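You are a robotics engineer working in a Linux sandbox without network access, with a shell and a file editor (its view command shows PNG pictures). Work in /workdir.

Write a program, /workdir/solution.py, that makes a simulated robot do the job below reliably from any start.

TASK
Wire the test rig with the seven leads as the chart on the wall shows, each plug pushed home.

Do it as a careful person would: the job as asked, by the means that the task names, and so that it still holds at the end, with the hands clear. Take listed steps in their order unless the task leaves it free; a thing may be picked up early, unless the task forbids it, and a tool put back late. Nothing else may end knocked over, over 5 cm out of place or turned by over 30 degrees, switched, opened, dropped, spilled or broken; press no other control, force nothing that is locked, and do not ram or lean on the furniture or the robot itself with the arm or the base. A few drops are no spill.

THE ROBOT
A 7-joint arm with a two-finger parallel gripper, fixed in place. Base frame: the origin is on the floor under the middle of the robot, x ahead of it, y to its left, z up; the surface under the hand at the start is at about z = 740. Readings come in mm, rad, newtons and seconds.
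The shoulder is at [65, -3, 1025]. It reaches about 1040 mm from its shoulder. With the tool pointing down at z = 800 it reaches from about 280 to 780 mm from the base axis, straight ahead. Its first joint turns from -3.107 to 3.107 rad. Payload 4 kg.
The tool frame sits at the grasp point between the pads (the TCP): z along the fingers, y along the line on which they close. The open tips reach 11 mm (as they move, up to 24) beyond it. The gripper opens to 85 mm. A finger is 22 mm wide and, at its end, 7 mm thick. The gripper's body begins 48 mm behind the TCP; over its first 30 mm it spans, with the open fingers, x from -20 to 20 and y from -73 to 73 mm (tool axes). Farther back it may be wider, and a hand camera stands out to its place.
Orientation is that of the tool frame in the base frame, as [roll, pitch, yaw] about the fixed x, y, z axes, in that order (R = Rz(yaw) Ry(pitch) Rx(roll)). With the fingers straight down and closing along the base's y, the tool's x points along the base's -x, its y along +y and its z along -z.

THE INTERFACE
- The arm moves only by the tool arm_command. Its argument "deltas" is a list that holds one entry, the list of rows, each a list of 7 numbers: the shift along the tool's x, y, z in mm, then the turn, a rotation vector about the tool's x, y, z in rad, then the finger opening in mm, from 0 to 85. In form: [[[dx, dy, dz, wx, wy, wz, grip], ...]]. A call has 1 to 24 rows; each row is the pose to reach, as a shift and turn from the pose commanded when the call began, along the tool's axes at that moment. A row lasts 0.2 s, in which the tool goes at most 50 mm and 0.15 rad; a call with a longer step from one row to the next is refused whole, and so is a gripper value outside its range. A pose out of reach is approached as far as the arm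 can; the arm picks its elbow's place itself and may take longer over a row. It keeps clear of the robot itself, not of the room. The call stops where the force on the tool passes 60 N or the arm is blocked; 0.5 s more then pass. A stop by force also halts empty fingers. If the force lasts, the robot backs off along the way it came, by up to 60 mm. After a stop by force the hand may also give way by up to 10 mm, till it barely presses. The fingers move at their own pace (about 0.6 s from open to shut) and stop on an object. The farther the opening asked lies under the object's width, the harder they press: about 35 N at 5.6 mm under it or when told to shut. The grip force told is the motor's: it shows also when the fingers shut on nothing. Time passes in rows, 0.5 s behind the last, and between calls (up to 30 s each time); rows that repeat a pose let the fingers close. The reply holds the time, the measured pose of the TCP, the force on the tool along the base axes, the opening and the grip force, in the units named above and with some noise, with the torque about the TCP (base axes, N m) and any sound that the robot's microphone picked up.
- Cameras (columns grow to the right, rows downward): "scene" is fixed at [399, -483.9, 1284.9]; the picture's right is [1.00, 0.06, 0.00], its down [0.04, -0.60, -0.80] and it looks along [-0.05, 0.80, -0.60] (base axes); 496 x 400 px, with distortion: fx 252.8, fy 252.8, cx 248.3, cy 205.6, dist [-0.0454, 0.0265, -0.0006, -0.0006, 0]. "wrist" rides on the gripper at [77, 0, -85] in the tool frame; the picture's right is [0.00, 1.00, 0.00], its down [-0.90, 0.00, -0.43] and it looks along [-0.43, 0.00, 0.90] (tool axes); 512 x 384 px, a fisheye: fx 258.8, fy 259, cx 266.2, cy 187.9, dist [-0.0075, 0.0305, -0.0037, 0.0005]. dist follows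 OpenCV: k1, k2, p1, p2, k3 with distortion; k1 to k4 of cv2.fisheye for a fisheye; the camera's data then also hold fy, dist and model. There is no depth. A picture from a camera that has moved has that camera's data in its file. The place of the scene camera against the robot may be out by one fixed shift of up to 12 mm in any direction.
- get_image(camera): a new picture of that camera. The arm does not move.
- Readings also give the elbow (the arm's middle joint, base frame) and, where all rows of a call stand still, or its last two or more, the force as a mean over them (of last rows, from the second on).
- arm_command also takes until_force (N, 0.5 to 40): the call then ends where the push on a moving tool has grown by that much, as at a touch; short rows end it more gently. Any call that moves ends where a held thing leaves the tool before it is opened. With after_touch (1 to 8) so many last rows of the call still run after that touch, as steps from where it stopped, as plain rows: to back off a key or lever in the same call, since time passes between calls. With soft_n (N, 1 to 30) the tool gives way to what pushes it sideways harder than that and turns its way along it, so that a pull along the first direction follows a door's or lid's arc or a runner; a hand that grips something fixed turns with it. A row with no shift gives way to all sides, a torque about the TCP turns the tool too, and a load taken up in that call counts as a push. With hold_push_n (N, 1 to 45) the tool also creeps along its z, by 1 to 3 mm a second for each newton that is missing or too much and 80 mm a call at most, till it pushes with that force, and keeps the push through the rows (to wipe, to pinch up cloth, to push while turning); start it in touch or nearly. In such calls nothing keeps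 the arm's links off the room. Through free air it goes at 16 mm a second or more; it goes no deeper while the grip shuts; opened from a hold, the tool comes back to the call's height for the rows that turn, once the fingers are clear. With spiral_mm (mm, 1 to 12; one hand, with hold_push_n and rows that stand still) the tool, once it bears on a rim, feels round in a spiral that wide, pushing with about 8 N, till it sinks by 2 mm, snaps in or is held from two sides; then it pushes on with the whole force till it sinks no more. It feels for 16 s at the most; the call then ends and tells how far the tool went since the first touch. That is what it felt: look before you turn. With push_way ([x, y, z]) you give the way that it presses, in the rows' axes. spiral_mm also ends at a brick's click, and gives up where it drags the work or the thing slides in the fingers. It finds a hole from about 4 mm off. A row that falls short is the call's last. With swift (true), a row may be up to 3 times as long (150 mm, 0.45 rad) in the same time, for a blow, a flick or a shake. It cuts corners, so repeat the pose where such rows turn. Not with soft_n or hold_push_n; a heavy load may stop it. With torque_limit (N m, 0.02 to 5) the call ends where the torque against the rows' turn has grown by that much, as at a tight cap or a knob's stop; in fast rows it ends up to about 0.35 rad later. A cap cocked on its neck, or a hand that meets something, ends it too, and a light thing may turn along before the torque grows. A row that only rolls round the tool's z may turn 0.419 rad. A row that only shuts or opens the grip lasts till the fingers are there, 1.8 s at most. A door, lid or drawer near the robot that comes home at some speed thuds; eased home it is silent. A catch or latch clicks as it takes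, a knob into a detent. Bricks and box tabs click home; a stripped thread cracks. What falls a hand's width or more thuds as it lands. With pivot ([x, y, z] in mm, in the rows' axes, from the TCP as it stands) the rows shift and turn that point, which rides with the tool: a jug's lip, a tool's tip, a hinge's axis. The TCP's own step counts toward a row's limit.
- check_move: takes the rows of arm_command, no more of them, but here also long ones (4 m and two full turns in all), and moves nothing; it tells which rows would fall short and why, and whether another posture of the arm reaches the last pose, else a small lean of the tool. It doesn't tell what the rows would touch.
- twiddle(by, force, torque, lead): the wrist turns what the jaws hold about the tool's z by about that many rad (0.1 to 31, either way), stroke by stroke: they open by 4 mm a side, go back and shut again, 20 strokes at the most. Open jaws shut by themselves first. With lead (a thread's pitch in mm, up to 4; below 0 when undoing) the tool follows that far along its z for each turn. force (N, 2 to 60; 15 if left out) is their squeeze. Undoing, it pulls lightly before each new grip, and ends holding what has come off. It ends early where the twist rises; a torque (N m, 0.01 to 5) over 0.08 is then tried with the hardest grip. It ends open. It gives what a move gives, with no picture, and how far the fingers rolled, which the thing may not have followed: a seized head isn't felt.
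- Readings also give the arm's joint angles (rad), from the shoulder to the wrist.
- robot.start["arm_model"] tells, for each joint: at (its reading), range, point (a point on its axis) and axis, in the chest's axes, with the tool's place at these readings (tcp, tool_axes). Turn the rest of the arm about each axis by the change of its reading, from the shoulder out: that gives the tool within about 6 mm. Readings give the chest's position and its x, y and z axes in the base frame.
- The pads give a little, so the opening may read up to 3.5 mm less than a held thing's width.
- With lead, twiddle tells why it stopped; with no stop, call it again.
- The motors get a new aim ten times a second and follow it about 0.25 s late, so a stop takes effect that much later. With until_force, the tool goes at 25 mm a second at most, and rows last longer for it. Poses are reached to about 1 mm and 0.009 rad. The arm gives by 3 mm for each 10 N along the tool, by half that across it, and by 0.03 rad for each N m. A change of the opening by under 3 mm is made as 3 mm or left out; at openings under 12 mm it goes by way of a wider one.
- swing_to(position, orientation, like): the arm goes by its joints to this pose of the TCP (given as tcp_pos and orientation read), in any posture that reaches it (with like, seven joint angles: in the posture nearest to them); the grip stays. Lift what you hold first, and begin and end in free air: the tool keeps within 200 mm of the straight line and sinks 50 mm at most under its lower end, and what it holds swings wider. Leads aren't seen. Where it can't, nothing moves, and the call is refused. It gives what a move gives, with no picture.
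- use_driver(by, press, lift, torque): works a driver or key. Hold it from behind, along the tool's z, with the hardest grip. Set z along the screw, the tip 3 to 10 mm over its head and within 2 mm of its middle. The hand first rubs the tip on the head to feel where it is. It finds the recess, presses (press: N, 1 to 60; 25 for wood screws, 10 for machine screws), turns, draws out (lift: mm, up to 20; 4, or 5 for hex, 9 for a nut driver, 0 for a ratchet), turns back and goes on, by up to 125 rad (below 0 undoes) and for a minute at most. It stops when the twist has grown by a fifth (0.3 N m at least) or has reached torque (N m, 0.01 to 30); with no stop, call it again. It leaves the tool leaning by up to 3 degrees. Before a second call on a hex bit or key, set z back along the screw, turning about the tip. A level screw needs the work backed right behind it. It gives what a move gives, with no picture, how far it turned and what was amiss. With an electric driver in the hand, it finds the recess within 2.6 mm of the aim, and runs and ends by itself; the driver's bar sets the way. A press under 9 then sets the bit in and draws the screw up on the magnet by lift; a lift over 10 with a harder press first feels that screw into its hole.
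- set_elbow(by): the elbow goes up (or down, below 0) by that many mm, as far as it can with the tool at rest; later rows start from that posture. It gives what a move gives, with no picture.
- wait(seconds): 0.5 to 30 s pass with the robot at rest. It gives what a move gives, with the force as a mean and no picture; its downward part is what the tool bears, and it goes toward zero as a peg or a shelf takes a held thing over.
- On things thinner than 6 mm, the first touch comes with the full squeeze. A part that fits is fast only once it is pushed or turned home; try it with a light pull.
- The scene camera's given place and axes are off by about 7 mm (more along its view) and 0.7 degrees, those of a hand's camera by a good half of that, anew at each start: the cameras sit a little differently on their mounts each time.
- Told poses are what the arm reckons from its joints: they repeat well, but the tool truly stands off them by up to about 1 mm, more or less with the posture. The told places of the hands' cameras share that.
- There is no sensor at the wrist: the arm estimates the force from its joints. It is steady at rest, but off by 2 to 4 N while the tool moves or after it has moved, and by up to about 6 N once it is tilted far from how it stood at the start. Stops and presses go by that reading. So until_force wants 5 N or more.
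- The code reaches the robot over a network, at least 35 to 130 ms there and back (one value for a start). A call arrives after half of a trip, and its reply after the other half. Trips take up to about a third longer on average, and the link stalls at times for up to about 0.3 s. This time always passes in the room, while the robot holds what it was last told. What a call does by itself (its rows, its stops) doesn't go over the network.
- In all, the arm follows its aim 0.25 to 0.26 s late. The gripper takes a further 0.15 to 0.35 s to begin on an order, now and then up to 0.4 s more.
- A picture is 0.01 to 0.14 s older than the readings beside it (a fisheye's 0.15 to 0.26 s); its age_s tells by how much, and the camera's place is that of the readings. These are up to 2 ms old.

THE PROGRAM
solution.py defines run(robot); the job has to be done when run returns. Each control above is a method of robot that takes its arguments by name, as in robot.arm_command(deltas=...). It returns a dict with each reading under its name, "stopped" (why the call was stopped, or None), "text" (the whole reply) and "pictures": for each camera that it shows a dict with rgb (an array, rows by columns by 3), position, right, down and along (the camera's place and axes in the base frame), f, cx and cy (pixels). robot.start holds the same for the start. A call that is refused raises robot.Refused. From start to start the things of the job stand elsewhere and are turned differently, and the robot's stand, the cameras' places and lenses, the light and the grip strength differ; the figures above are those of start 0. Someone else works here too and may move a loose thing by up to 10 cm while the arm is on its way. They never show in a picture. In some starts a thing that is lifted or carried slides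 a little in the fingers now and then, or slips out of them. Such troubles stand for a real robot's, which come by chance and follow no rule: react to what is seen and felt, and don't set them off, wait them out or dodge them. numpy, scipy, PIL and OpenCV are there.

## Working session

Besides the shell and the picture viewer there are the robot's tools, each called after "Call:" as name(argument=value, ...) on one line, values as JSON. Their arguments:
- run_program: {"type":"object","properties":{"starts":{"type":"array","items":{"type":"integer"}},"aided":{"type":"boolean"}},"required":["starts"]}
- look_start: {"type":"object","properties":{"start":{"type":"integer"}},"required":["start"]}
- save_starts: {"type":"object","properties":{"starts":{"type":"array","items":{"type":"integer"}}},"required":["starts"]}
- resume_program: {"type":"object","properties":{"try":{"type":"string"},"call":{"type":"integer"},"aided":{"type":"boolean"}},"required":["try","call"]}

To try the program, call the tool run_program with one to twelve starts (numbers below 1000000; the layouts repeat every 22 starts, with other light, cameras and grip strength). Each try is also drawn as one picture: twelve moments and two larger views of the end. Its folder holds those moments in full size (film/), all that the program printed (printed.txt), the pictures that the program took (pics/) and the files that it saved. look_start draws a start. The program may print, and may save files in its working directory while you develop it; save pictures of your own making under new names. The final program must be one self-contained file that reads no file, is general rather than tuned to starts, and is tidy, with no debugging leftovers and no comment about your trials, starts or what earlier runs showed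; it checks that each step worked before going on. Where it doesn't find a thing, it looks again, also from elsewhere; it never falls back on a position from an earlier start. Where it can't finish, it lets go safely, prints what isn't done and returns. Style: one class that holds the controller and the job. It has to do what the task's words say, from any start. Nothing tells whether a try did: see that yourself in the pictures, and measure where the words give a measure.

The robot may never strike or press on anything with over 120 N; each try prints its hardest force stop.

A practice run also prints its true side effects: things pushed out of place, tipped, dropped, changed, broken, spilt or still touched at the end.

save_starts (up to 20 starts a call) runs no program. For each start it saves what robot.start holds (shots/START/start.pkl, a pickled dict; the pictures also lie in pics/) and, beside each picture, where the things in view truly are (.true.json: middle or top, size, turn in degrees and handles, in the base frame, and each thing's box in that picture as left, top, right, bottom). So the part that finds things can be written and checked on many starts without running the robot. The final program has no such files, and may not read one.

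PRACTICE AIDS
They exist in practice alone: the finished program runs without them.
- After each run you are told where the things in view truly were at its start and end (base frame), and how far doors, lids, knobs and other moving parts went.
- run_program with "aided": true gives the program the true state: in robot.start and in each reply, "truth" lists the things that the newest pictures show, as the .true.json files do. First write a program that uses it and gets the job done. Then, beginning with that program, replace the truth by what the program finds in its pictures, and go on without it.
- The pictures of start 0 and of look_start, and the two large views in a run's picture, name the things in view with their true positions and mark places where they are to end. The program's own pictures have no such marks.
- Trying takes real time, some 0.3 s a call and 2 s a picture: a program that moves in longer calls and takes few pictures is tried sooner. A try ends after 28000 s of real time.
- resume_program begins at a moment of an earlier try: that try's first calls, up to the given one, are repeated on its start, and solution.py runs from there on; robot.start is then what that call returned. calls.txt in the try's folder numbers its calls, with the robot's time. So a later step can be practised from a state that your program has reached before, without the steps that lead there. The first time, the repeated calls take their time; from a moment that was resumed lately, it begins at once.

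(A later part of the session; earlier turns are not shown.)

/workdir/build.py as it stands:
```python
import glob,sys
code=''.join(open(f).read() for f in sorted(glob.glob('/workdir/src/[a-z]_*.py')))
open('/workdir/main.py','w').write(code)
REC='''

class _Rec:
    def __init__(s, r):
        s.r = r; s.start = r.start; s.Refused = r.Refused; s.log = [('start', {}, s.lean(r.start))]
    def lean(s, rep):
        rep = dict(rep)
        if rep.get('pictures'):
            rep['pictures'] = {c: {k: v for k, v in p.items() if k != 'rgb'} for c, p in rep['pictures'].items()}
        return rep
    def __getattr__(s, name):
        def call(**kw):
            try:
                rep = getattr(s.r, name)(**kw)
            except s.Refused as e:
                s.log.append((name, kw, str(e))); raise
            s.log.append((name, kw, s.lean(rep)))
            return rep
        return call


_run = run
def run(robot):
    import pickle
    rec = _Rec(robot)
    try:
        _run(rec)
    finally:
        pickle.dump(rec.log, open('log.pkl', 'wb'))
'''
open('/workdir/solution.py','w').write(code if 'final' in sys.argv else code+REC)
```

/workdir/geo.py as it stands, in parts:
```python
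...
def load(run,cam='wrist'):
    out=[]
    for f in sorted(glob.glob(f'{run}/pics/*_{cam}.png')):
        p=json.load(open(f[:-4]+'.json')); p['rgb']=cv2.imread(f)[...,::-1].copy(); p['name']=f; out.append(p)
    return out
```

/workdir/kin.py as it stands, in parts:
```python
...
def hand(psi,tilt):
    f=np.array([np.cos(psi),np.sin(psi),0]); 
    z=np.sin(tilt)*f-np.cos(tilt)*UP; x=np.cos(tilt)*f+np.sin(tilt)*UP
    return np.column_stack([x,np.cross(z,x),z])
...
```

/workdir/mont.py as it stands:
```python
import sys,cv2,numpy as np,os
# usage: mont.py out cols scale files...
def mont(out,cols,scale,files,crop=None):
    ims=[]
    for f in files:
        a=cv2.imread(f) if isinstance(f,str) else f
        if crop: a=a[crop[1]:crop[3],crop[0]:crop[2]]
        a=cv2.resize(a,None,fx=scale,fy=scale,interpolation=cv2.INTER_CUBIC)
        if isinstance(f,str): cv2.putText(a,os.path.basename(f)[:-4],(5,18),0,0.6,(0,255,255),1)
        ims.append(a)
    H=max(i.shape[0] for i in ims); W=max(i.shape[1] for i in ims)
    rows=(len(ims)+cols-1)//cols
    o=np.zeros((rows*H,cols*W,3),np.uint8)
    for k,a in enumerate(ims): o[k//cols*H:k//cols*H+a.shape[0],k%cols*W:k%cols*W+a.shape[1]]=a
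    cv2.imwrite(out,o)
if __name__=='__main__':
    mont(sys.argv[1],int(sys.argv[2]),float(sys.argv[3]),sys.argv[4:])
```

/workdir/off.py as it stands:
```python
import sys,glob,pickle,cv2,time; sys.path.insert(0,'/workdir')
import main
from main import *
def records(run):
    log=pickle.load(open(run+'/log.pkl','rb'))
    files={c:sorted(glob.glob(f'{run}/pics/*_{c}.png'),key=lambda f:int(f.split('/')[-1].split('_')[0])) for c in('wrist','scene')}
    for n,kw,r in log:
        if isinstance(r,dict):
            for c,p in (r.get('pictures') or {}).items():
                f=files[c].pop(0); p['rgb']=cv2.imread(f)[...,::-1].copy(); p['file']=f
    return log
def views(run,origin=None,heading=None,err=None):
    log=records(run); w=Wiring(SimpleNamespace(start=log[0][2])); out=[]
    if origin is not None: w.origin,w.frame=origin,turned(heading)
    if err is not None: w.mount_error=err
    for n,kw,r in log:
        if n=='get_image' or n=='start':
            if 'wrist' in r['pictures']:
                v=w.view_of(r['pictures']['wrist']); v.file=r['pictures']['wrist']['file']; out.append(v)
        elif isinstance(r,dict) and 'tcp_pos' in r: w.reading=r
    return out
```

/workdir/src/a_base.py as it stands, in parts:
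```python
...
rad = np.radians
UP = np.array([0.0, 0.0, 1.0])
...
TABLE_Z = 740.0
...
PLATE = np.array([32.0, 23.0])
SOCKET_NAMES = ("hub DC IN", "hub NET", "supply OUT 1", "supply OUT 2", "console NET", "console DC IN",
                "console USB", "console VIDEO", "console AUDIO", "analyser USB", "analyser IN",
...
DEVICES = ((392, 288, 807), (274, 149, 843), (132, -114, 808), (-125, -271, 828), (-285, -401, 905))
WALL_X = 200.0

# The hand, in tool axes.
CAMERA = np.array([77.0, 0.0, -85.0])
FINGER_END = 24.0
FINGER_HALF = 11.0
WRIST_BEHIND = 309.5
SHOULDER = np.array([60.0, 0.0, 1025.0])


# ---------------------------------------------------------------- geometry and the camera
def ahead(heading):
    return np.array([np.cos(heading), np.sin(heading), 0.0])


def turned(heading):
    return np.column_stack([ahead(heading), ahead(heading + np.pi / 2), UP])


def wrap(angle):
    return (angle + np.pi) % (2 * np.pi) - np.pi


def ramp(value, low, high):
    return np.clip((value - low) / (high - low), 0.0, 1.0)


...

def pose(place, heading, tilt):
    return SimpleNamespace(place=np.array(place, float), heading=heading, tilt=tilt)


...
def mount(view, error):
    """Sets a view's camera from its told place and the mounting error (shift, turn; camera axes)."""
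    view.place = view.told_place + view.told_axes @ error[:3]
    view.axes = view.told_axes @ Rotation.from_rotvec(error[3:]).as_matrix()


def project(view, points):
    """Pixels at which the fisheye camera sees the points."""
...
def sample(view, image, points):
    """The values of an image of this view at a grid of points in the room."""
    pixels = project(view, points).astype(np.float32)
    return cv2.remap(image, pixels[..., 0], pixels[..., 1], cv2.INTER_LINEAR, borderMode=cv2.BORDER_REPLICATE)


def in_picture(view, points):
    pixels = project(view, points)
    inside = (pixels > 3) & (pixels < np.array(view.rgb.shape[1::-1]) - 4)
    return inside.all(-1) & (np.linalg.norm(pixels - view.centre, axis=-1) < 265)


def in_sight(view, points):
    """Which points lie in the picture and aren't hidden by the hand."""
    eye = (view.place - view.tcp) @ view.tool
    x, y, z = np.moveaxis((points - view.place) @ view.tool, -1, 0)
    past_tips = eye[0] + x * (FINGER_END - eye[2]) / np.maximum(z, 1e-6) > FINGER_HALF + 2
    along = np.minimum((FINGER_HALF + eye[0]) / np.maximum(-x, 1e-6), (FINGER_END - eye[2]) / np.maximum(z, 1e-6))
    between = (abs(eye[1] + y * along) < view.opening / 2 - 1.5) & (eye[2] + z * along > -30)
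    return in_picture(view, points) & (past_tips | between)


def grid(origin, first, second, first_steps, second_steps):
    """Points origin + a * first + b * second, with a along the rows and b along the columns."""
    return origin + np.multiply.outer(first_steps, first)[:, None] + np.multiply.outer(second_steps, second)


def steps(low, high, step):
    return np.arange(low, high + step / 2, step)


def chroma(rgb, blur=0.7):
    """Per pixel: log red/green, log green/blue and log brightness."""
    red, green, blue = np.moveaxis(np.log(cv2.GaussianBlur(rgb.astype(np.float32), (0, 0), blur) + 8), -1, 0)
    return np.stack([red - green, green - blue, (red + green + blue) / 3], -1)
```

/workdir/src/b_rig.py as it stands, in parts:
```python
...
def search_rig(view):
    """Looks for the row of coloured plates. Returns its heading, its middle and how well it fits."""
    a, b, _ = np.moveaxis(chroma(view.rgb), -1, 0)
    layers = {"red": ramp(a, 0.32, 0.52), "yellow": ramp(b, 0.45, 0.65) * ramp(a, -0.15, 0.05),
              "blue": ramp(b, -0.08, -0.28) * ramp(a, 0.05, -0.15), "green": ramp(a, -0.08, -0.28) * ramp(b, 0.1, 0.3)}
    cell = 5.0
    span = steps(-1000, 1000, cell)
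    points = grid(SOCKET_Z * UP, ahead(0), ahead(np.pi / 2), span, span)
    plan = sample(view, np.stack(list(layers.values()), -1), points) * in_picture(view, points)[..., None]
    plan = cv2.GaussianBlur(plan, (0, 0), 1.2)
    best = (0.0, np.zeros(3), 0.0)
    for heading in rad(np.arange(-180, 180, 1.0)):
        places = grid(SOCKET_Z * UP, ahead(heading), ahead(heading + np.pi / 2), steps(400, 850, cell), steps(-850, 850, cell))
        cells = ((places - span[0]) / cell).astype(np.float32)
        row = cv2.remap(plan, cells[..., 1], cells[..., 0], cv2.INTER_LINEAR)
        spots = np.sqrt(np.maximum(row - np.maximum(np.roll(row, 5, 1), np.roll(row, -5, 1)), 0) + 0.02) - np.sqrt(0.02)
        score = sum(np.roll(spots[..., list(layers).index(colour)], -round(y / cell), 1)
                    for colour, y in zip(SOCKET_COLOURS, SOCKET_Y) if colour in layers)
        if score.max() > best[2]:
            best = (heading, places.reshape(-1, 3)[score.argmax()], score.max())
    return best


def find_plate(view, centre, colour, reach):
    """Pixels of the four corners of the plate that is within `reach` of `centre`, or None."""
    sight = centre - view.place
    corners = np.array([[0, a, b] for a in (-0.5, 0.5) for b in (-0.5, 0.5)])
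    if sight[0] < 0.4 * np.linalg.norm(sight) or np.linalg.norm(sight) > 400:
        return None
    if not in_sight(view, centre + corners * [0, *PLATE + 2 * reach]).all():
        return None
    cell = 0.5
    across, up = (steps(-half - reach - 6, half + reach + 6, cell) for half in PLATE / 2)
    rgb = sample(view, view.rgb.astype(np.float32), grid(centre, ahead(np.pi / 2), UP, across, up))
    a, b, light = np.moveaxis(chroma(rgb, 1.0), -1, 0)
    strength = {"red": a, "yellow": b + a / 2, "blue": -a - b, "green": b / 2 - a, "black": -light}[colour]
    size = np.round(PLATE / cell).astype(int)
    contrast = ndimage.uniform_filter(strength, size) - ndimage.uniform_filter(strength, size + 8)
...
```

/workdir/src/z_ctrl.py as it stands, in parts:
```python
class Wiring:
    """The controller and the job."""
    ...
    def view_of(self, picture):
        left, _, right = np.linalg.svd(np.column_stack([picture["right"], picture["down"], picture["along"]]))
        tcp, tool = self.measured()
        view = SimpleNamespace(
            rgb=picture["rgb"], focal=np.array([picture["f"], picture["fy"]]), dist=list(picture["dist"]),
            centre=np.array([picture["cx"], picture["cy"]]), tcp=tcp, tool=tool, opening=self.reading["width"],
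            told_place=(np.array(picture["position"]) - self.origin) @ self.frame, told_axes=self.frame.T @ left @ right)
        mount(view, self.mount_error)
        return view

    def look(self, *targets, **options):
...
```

View /workdir/v/a.png

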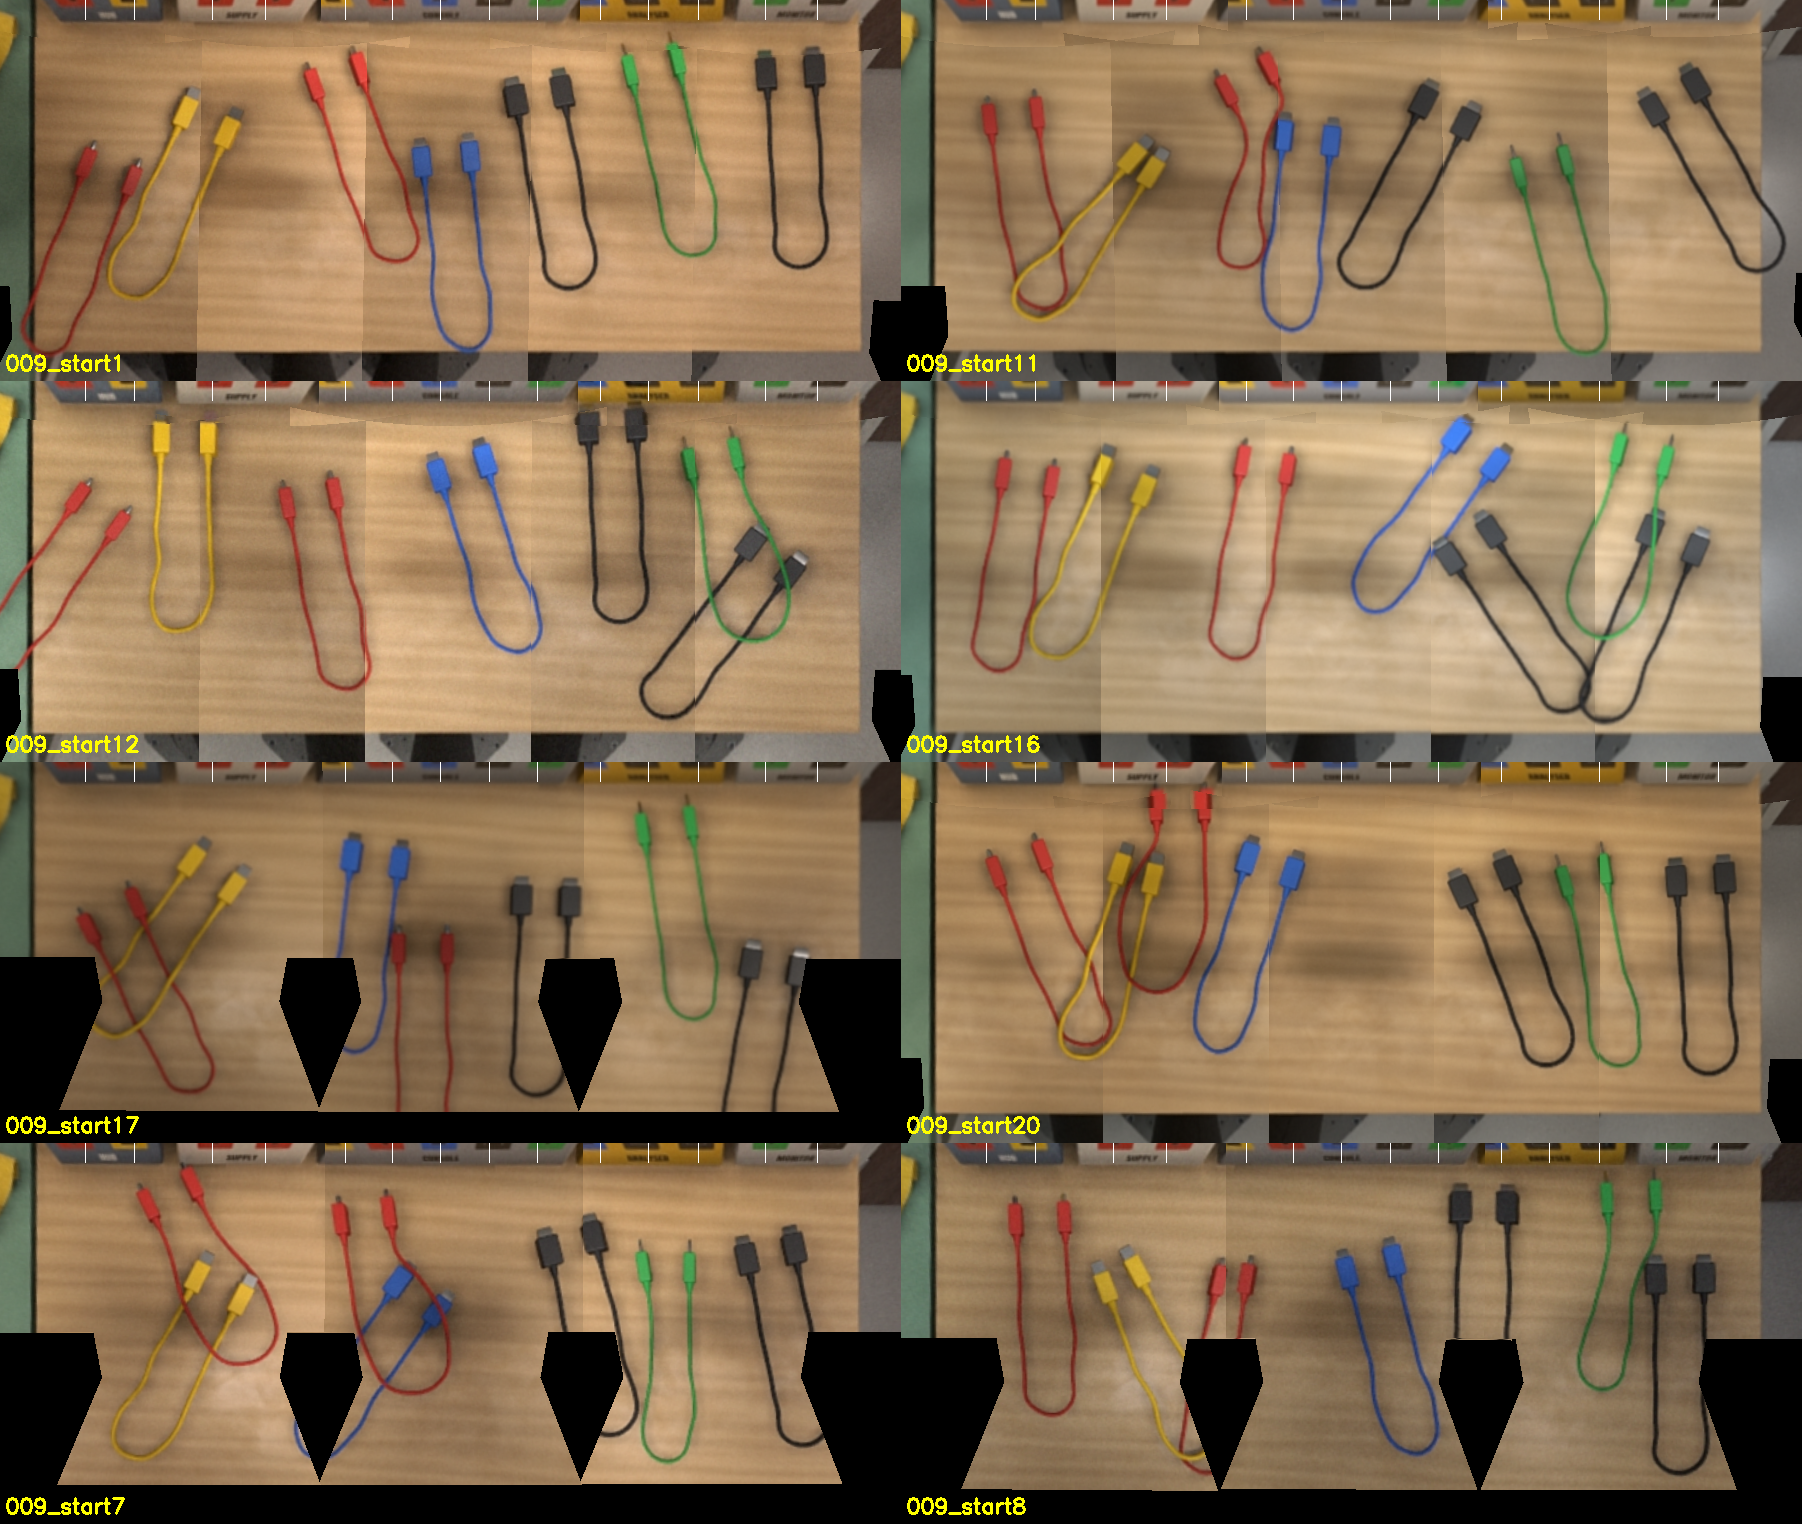

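```bash
cd /workdir && python3 - <<'E'
s=open('src/a_base.py').read()
i=s.index('def in_picture'); j=s.index('def grid(')
s=s[:i]+'''def in_sight(view, points):
    """Which points of a grid lie in the picture and aren't hidden by the hand."""
    return sample(view, view.clear, points) > 0.5


def outline(view, parts):
    """A mask of the pixels covered by these convex parts, each given by its corners."""
    mask = np.zeros(view.rgb.shape[:2], np.uint8)
    for corners in parts:
        cv2.fillConvexPoly(mask, cv2.convexHull(np.round(project(view, corners)).astype(np.int32)), 1)
    return mask


def unhidden(view):
    """A mask of the pixels that show the room: inside the lens's circle and not on the fingers."""
    hidden = outline(view, [view.tcp + part @ view.tool.T for part in gripper_parts(view.opening)])
    rows, columns = np.indices(hidden.shape)
    hidden[np.hypot(columns - view.centre[0], rows - view.centre[1]) > 268] = 1
    hidden[[0, -1]] = hidden[:, [0, -1]] = 1
    return 1 - cv2.dilate(hidden, np.ones((5, 5), np.uint8)).astype(np.float32)


'''+s[j:]
s=s.replace('''def pose(place''','''def box(xs, ys, zs):
    return np.array([[x, y, z] for x in xs for y in ys for z in zs], float)


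def gripper_parts(opening):
    """The palm, and the pad, carrier and links of each finger, as convex parts in tool axes."""
    y = opening / 2
    end = FINGER_END - 57 + np.sqrt(57 ** 2 - (y - 5) ** 2)
    swing = np.arcsin((y - 5) / 57)
    knuckle = np.array([31 + 33 * np.cos(swing - 0.85), -84 - 33 * np.sin(swing - 0.85)])
    pad = box((-11, 11), (y, y + 7.5), (end, end - 38))
    carrier = np.vstack([box((-13, 13), (y, y + 11), (end - 36,)), box((-14, 14), (y, y + 31), (end - 54,))])
    links = np.vstack([box((-20, 20), (y - 1, y + 16), (end - 42,)), box((-20, 20), (y + 30,), (end - 50,)),
                       box((-20, 20), (8,), (-72,)), box((-14, 14), (knuckle[0] + 6,), knuckle[1:])])
    palm = np.vstack([box((-20, 20), (-30, 30), (-63,)), box((-33, 33), (-33, 33), (-90,))])
    return [palm] + [part * [1, side, 1] for part in (pad, carrier, links) for side in (1, -1)]


def pose(place''')
open('src/a_base.py','w').write(s)
s=open('src/b_rig.py').read()
s=s.replace('''np.stack(list(layers.values()), -1), points) * in_picture(view, points)[..., None]''','''np.stack(list(layers.values()), -1), points)''')
s=s.replace('''    corners = np.array([[0, a, b] for a in (-0.5, 0.5) for b in (-0.5, 0.5)])
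''','').replace('centre + corners * [0, *PLATE + 2 * reach]).all()','centre + PLATE_CORNERS[None] * [0, *PLATE + 2 * reach]).all()').replace('+ corners * [0','+ PLATE_CORNERS * [0')
open('src/b_rig.py','w').write(s)
s=open('src/a_base.py').read()
s=s.replace('''SOCKET_NAMES =''','''PLATE_CORNERS = np.array([[0, y, z] for y in (-0.5, 0.5) for z in (-0.5, 0.5)])
SOCKET_NAMES =''').replace(', borderMode=cv2.BORDER_REPLICATE','')
open('src/a_base.py','w').write(s)
s=open('src/z_ctrl.py').read()
s=s.replace('''        mount(view, self.mount_error)
''','''        mount(view, self.mount_error)
        view.clear = unhidden(view)
''')
open('src/z_ctrl.py','w').write(s)
E
python3 build.py; cat > t9.py <<'E'
from off import *
from mont import mont
L=pickle.load(open('runs/005_start2/log.pkl','rb')); cal=pickle.load(open('cal2.pkl','rb'))[0]
ims=[]
for p in L[:6]:
    w=Wiring(SimpleNamespace(start=dict(tcp_pos=p['tcp'],orientation=p['ori'],width=p['width']))); w.mount_error=cal
    v=w.view_of(p); a=(255*(v.rgb[...,::-1]/255.)**0.6).astype(np.uint8).copy()
    cs,_=cv2.findContours((v.clear>0.5).astype(np.uint8),cv2.RETR_LIST,cv2.CHAIN_APPROX_NONE); cv2.drawContours(a,cs,-1,(0,255,255),1)
    ims.append(a)
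mont('v/a.png',3,1.2,ims)
E
python3 t9.py
```

```text
(no output)
```

View /workdir/v/a.png

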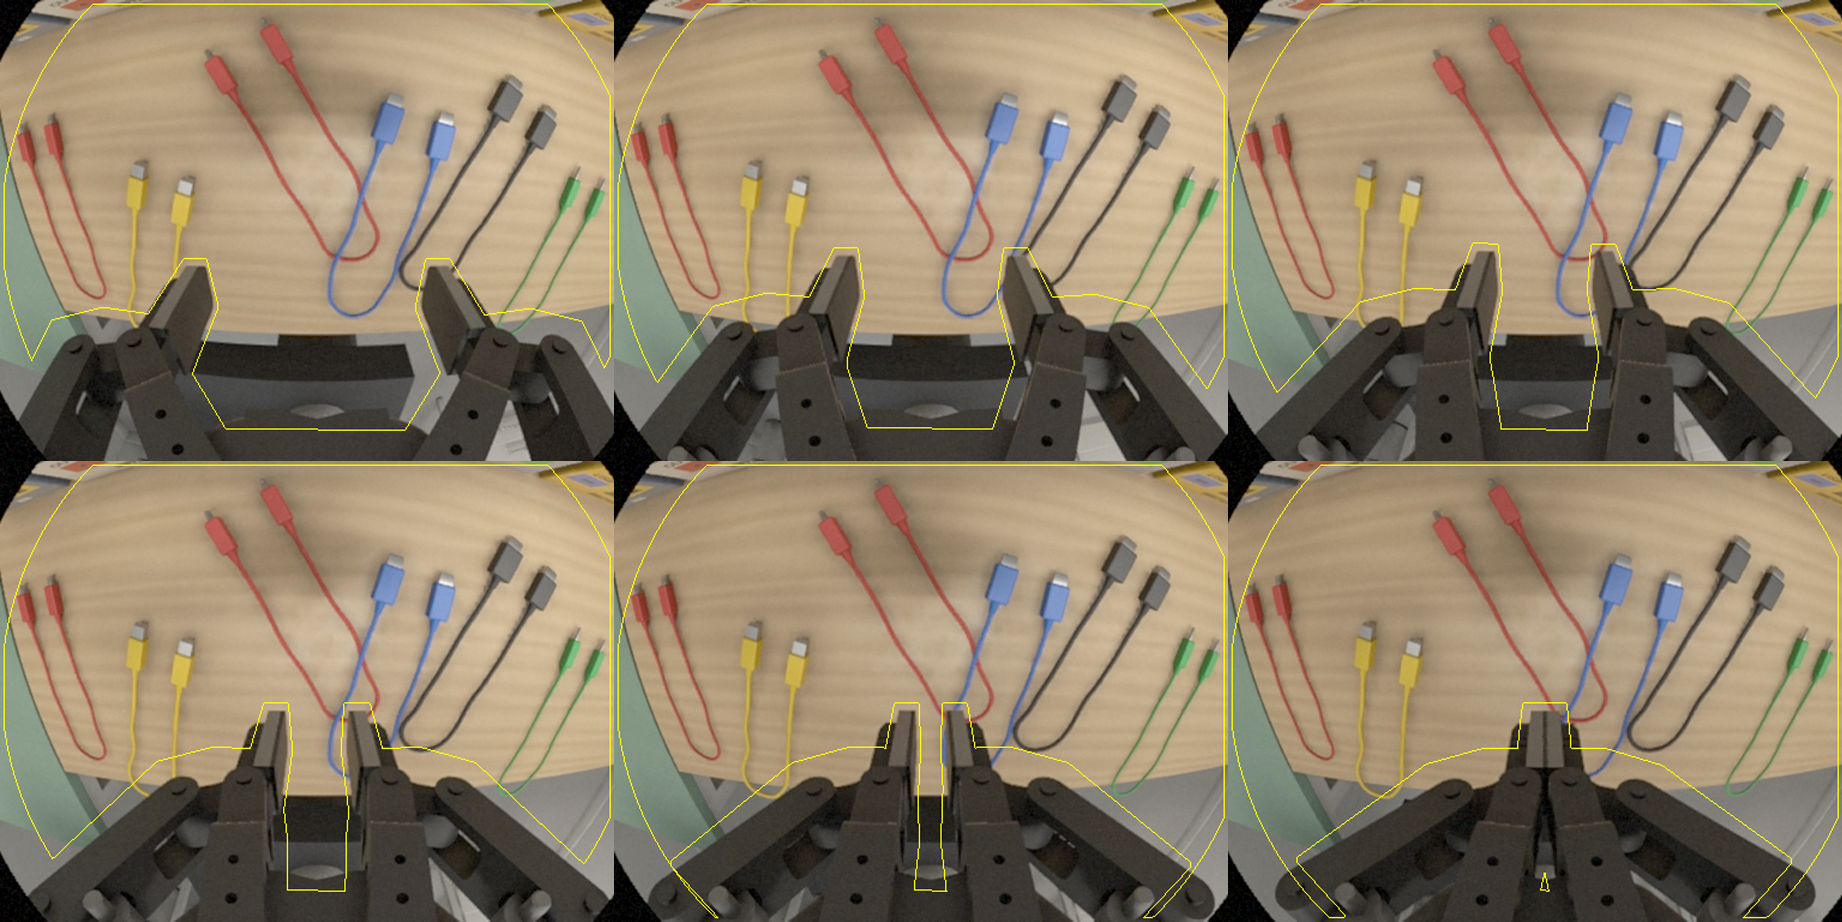

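```bash
cd /workdir && python3 - <<'E'
s=open('src/a_base.py').read()
i=s.index('def gripper_parts'); j=s.index('def pose(')
s=s[:i]+'''def gripper_parts(opening):
    """The palm, and the pad, carrier and two links of each finger, as convex parts in tool axes."""
    y = opening / 2
    end = FINGER_END - 57 + np.sqrt(57 ** 2 - (y - 5) ** 2)
    crank = 0.58 - np.arcsin((y - 5) / 57)
    knuckle_y, knuckle_z = 31 + 32 * np.cos(crank), -85 + 32 * np.sin(crank)
    finger = [box((-11, 11), (y, y + 7.5), (end, end - 38)),
              np.vstack([box((-8, 8), (y, y + 12.5), (end - 10, end - 38)), box((-8, 8), (y + 15,), (end - 38,))]),
              np.vstack([box((-19, 19), (y + 1, y + 14), (end - 46,)), box((-19, 19), (7, 19), (-85,)),
                         box((-8, 8), (y + 25,), (end - 48,))]),
              np.vstack([box((-14, 14), (y + 18, y + 31), (end - 50,)),
                         box((-14, 14), (knuckle_y + 7,), (knuckle_z + 4, knuckle_z - 7)), box((-14, 14), (25,), (-85,))])]
    palm = np.vstack([box((-20, 20), (-30, 30), (-55,)), box((-33, 33), (-33, 33), (-90,))])
    return [palm] + [part * [1, side, 1] for part in finger for side in (1, -1)]


'''+s[j:]
open('src/a_base.py','w').write(s)
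E
python3 build.py; python3 t9.py; cat > t10.py <<'E'
from off import *
from mont import mont
# colour statistics of plug bodies relative to the wood, from hand-picked blobs
import collections
ims=[]
for run in sys.argv[1:]:
    o,h,err,S=pickle.load(open(run+'/rig.pkl','rb')); V=views(run,o,h,err)
    im=np.zeros((400,400,3),np.uint8)
    for v in V[2:5]:
        P=grid(745*UP,ahead(0),ahead(np.pi/2),steps(-15,-310,-1),steps(400,-395,-1))
        c=sample(v,chroma(v.rgb),P)[in_sight(v,P)]; rgb=sample(v,v.rgb,P)[in_sight(v,P)]
        c=c-np.median(c,0)
        im[np.clip(200-c[:,1]*110,0,399).astype(int),np.clip(200+c[:,0]*130,0,399).astype(int)]=np.clip(rgb[:,::-1]*1.3,0,255)
    im[200,::4]=255; im[::4,200]=255
    for k in (-1,-.5,.5,1): im[int(200-k*110),::8]=160; im[::8,int(200+k*130)]=160
    ims.append(im)
mont('v/b.png',5,0.95,ims)
E
python3 t10.py runs/008* runs/009*
```

```text
(no output)
```

View /workdir/v/a.png

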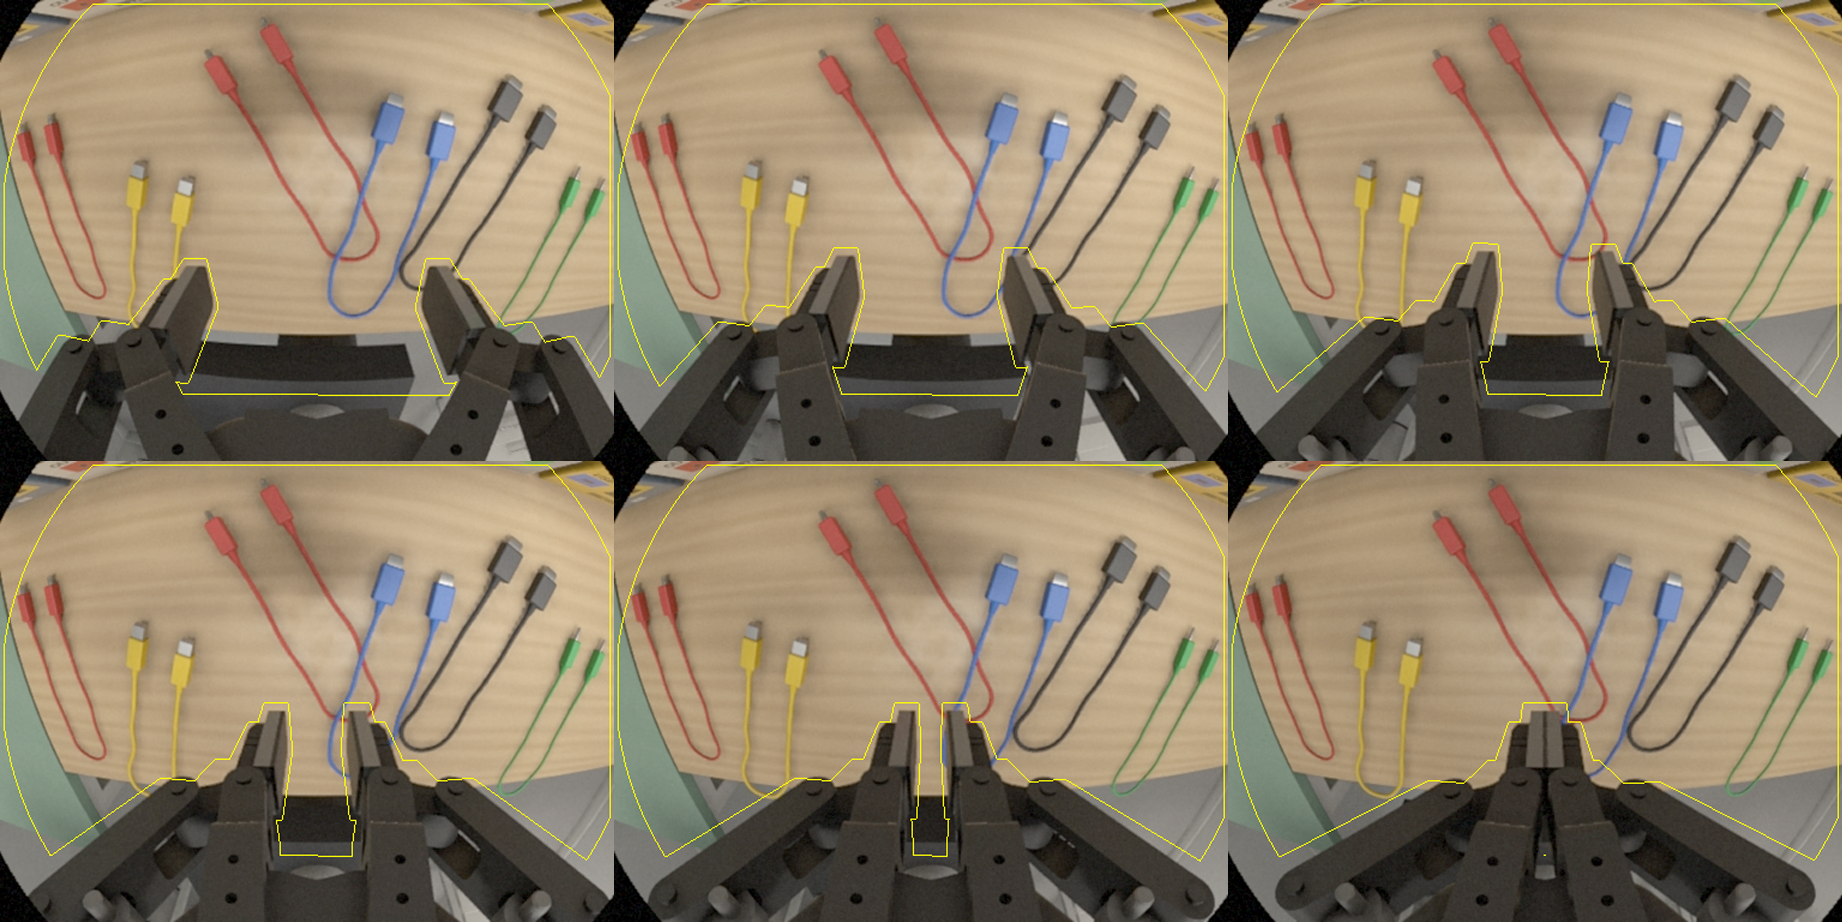

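View /workdir/v/b.png

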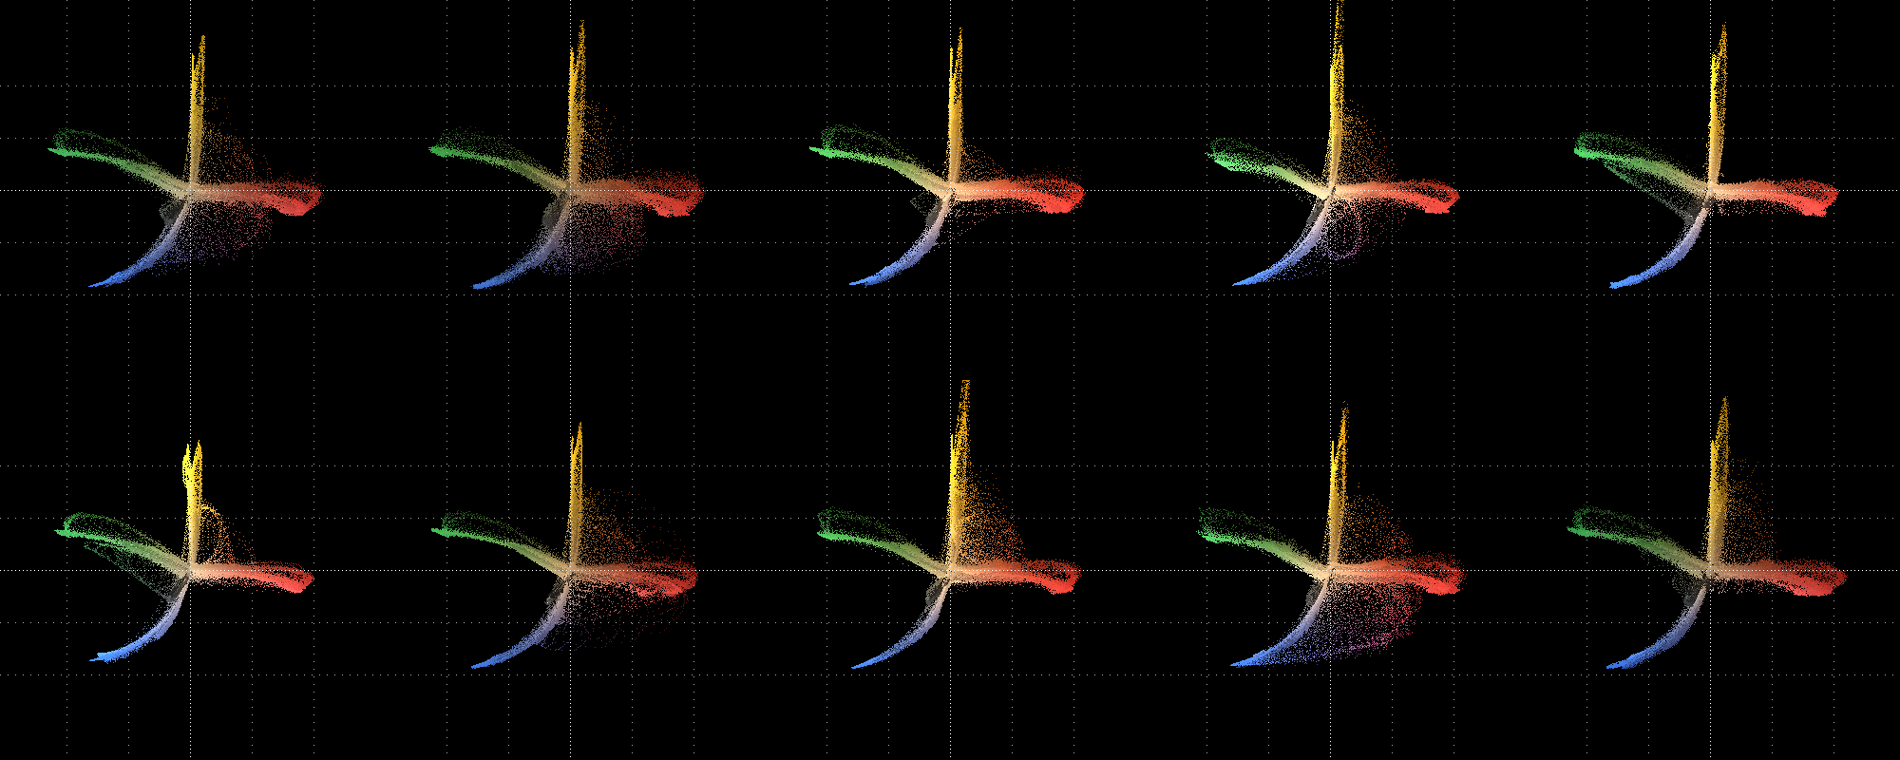

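```bash
cd /workdir && python3 - <<'E'
s=open('src/a_base.py').read()
s=s.replace('''WALL_X = 200.0
''','''WALL_X = 200.0
TABLE_X, TABLE_Y = (-328.0, 0.0), (-408.0, 412.0)

# The leads: width and height of a plug's body, and the length of its metal tip.
PLUGS = {"red": (13.0, 13.0, 9.0), "yellow": (16.0, 14.0, 12.0), "blue": (18.0, 12.0, 8.5),
         "green": (12.0, 12.0, 14.0), "black": (21.0, 12.0, 8.5)}
COLOURS = list(PLUGS)
BODY = 30.0
CABLE = 360.0
''')
open('src/a_base.py','w').write(s)
E
cat > src/d_plugs.py <<'E'
# ---------------------------------------------------------------- finding the leads

def colour_layers(view):
    """Per pixel, how much it looks like each lead's colour (0 to 1), judged against the table's wood."""
    table = grid(TABLE_Z * UP, ahead(0), ahead(np.pi / 2), steps(TABLE_X[0], -5, 4), steps(*TABLE_Y, 4))
    tones = chroma(view.rgb, 0.6)
    wood = np.median(sample(view, tones, table)[in_sight(view, table)], axis=0)
    a, b, light = np.moveaxis(tones - wood, -1, 0)
    woody = view.clear * (np.hypot(a, b) < 0.1) + 1e-3
    dark = cv2.GaussianBlur(light * woody, (0, 0), 7) / cv2.GaussianBlur(woody, (0, 0), 7) - light
    layers = [ramp(a, 0.15, 0.6), ramp(b, 0.2, 0.7) * ramp(a, -0.25, -0.1),
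              ramp(-b, 0.3, 0.65) * ramp(a, 0.25, 0.05) * ramp(-a - b, 0.5, 0.8),
              ramp(-a, 0.2, 0.6) * ramp(b, -0.15, 0.05)]
    coloured = cv2.dilate(np.max(layers, axis=0), np.ones((3, 3), np.uint8))
    layers.append(ramp(dark, 0.12, 0.4) * ramp(-a - b, 0.03, 0.22) * (1 - ramp(coloured, 0.1, 0.6)))
    return (np.stack(layers, -1) * view.clear[..., None]).astype(np.float32)


def plan_of(view, height, low, high, cell):
    """The colour layers of a view laid out on a level plane, as seen from straight above."""
    if not hasattr(view, "layers"):
        view.layers = colour_layers(view)
    points = grid(height * UP, ahead(0), ahead(np.pi / 2), steps(low[0], high[0], cell), steps(low[1], high[1], cell))
    layers = np.stack([sample(view, view.layers[..., k], points) for k in range(len(COLOURS))], -1)
    known = in_sight(view, points) & (points[..., 0] < -2)
    return SimpleNamespace(layers=layers * known[..., None], known=known, low=np.array(low[:2], float), cell=cell)


def lookup(plan, image, spots):
    """The values of an image of a plan at these spots (x, y)."""
    cells = np.moveaxis((spots - plan.low) / plan.cell, -1, 0)
    return ndimage.map_coordinates(image, cells, order=1)


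def around(poses, offsets):
    """Spots at (along, across) offsets from each of the poses (x, y, heading)."""
    along, across = np.transpose(offsets)
    x, y, heading = np.moveaxis(poses, -1, 0)[..., None]
    return np.stack([x + along * np.cos(heading) - across * np.sin(heading),
                     y + along * np.sin(heading) + across * np.cos(heading)], -1)


def pairs(first, second):
    return [(a, b) for a in first for b in second]


def lattice(centre, *ranges):
    return centre + np.stack(np.meshgrid(*ranges, indexing="ij"), -1).reshape(-1, len(ranges))


def plug_scores(plan, colour, poses):
    """How well a plug fits at each pose: a body of its colour, a cable behind it and neither beside nor ahead."""
    width, _, tip = PLUGS[colour]
    own = plan.layers[..., COLOURS.index(colour)]
    covered = np.maximum(own, 0.6 * np.maximum(plan.layers.max(-1), ~plan.known))

    def mean(image, along, across):
        return lookup(plan, image, around(poses, pairs(along, across))).mean(-1)

    body = mean(covered, steps(-12, 12, 4), np.array([-1, 0, 1]) * (width / 2 - 2.5))
    tail = np.max([mean(covered, steps(-19, -40, -3.5), [side]) for side in (-1.5, 0, 1.5)], axis=0)
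    flanks = mean(own, steps(-12, 12, 6), (-width / 2 - 4, width / 2 + 4))
    shoulders = mean(own, (-21, -26), np.array([-1, 1]) * max(width / 2 - 1, 7))
    nose = mean(own, np.array([19, 23, 27]) + (tip if colour == "black" else 0), (-4, 0, 4))
    return body + 0.5 * tail - 0.6 * flanks - 0.4 * shoulders - 0.4 * nose


def find_plugs(view, colours, low=(-350, -430), high=(0, 500)):
    """Loose plugs that a view shows within the bounds, each with its colour, middle, heading and score."""
    plan = plan_of(view, TABLE_Z + 8, np.array(low) - 45, np.array(high) + 45, 1.5)
    plugs = []
    for colour in colours:
        mass = cv2.GaussianBlur(plan.layers[..., COLOURS.index(colour)], (0, 0), 3.5)
        peaks = np.argwhere((mass == cv2.dilate(mass, np.ones((7, 7), np.uint8))) & (mass > 0.42))
        peaks = sorted(peaks, key=lambda peak: -mass[tuple(peak)])[:40]
        for spot in plan.low + plan.cell * np.reshape(peaks, (-1, 2)):
            if (spot < low).any() or (spot > high).any():
                continue
            best = np.array([*spot, 0.0])
            for shifts, turns in ((steps(-9, 9, 3), rad(np.arange(0, 360, 15))), (steps(-3, 3, 1), rad(steps(-12, 12, 3)))):
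                poses = lattice(best, shifts, shifts, turns)
                scores = plug_scores(plan, colour, poses)
                best = poses[scores.argmax()]
            if scores.max() > 0.75:
                plugs.append(SimpleNamespace(colour=colour, spot=best[:2], heading=wrap(best[2]), score=scores.max(), view=view))
    return distinct(plugs)


def distinct(plugs):
    """The plugs, best first, without those that stand on a better one."""
    kept = []
    for plug in sorted(plugs, key=lambda plug: -plug.score):
        offsets = [abs((plug.spot - other.spot) @ turned(other.heading)[:2, :2]) for other in kept if other.colour == plug.colour]
        if not any(along < 24 and across < 11 for along, across in offsets):
            kept.append(plug)
    return kept


E
python3 build.py; cat > t11.py <<'E'
from off import *
from mont import mont
COL=dict(red=(0,0,255),yellow=(0,255,255),blue=(255,100,0),green=(0,255,0),black=(255,255,255))
def draw(v,plugs,k=1.0,layers=False):
    P=grid(748*UP,ahead(0),ahead(np.pi/2),steps(20,-350,-1/k),steps(480,-440,-1/k))
    im=sample(v,v.rgb,P)[...,::-1].copy()
    if layers: im=sample(v,np.clip(v.layers@np.array([COL[c] for c in COLOURS],np.float32),0,255).astype(np.uint8),P)
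    for p in plugs:
        w=PLUGS[p.colour][0]/2
        q=around(np.r_[p.spot,p.heading],[(15,w),(24,0),(15,-w),(-15,-w),(-15,w)])
        px=np.stack([(480-q[:,1])*k,(20-q[:,0])*k],1)
        cv2.polylines(im,[(px*16).astype(np.int32)],True,(255,255,255),1,cv2.LINE_AA,4)
        cv2.putText(im,'%s%.2f'%(p.colour[2],p.score),tuple((px[1]+[-15,-4]).astype(int)),0,0.4,(255,0,255))
    return im
if __name__=='__main__':
  ims=[]
  for run in sys.argv[1:]:
    o,h,err,S=pickle.load(open(run+'/rig.pkl','rb')); V=views(run,o,h,err)
    for v in (V[1],):
        t=time.time(); pl=find_plugs(v,COLOURS); print(run,len(pl),round(time.time()-t,2))
        ims+=[draw(v,pl),draw(v,[],layers=True)]
  mont('v/a.png',2,1,ims)
E
python3 t11.py runs/009_start{12,16,20,7}
```

```text
runs/009_start12 23 0.76
runs/009_start16 20 0.69
runs/009_start20 20 0.7
runs/009_start7 27 0.7
```

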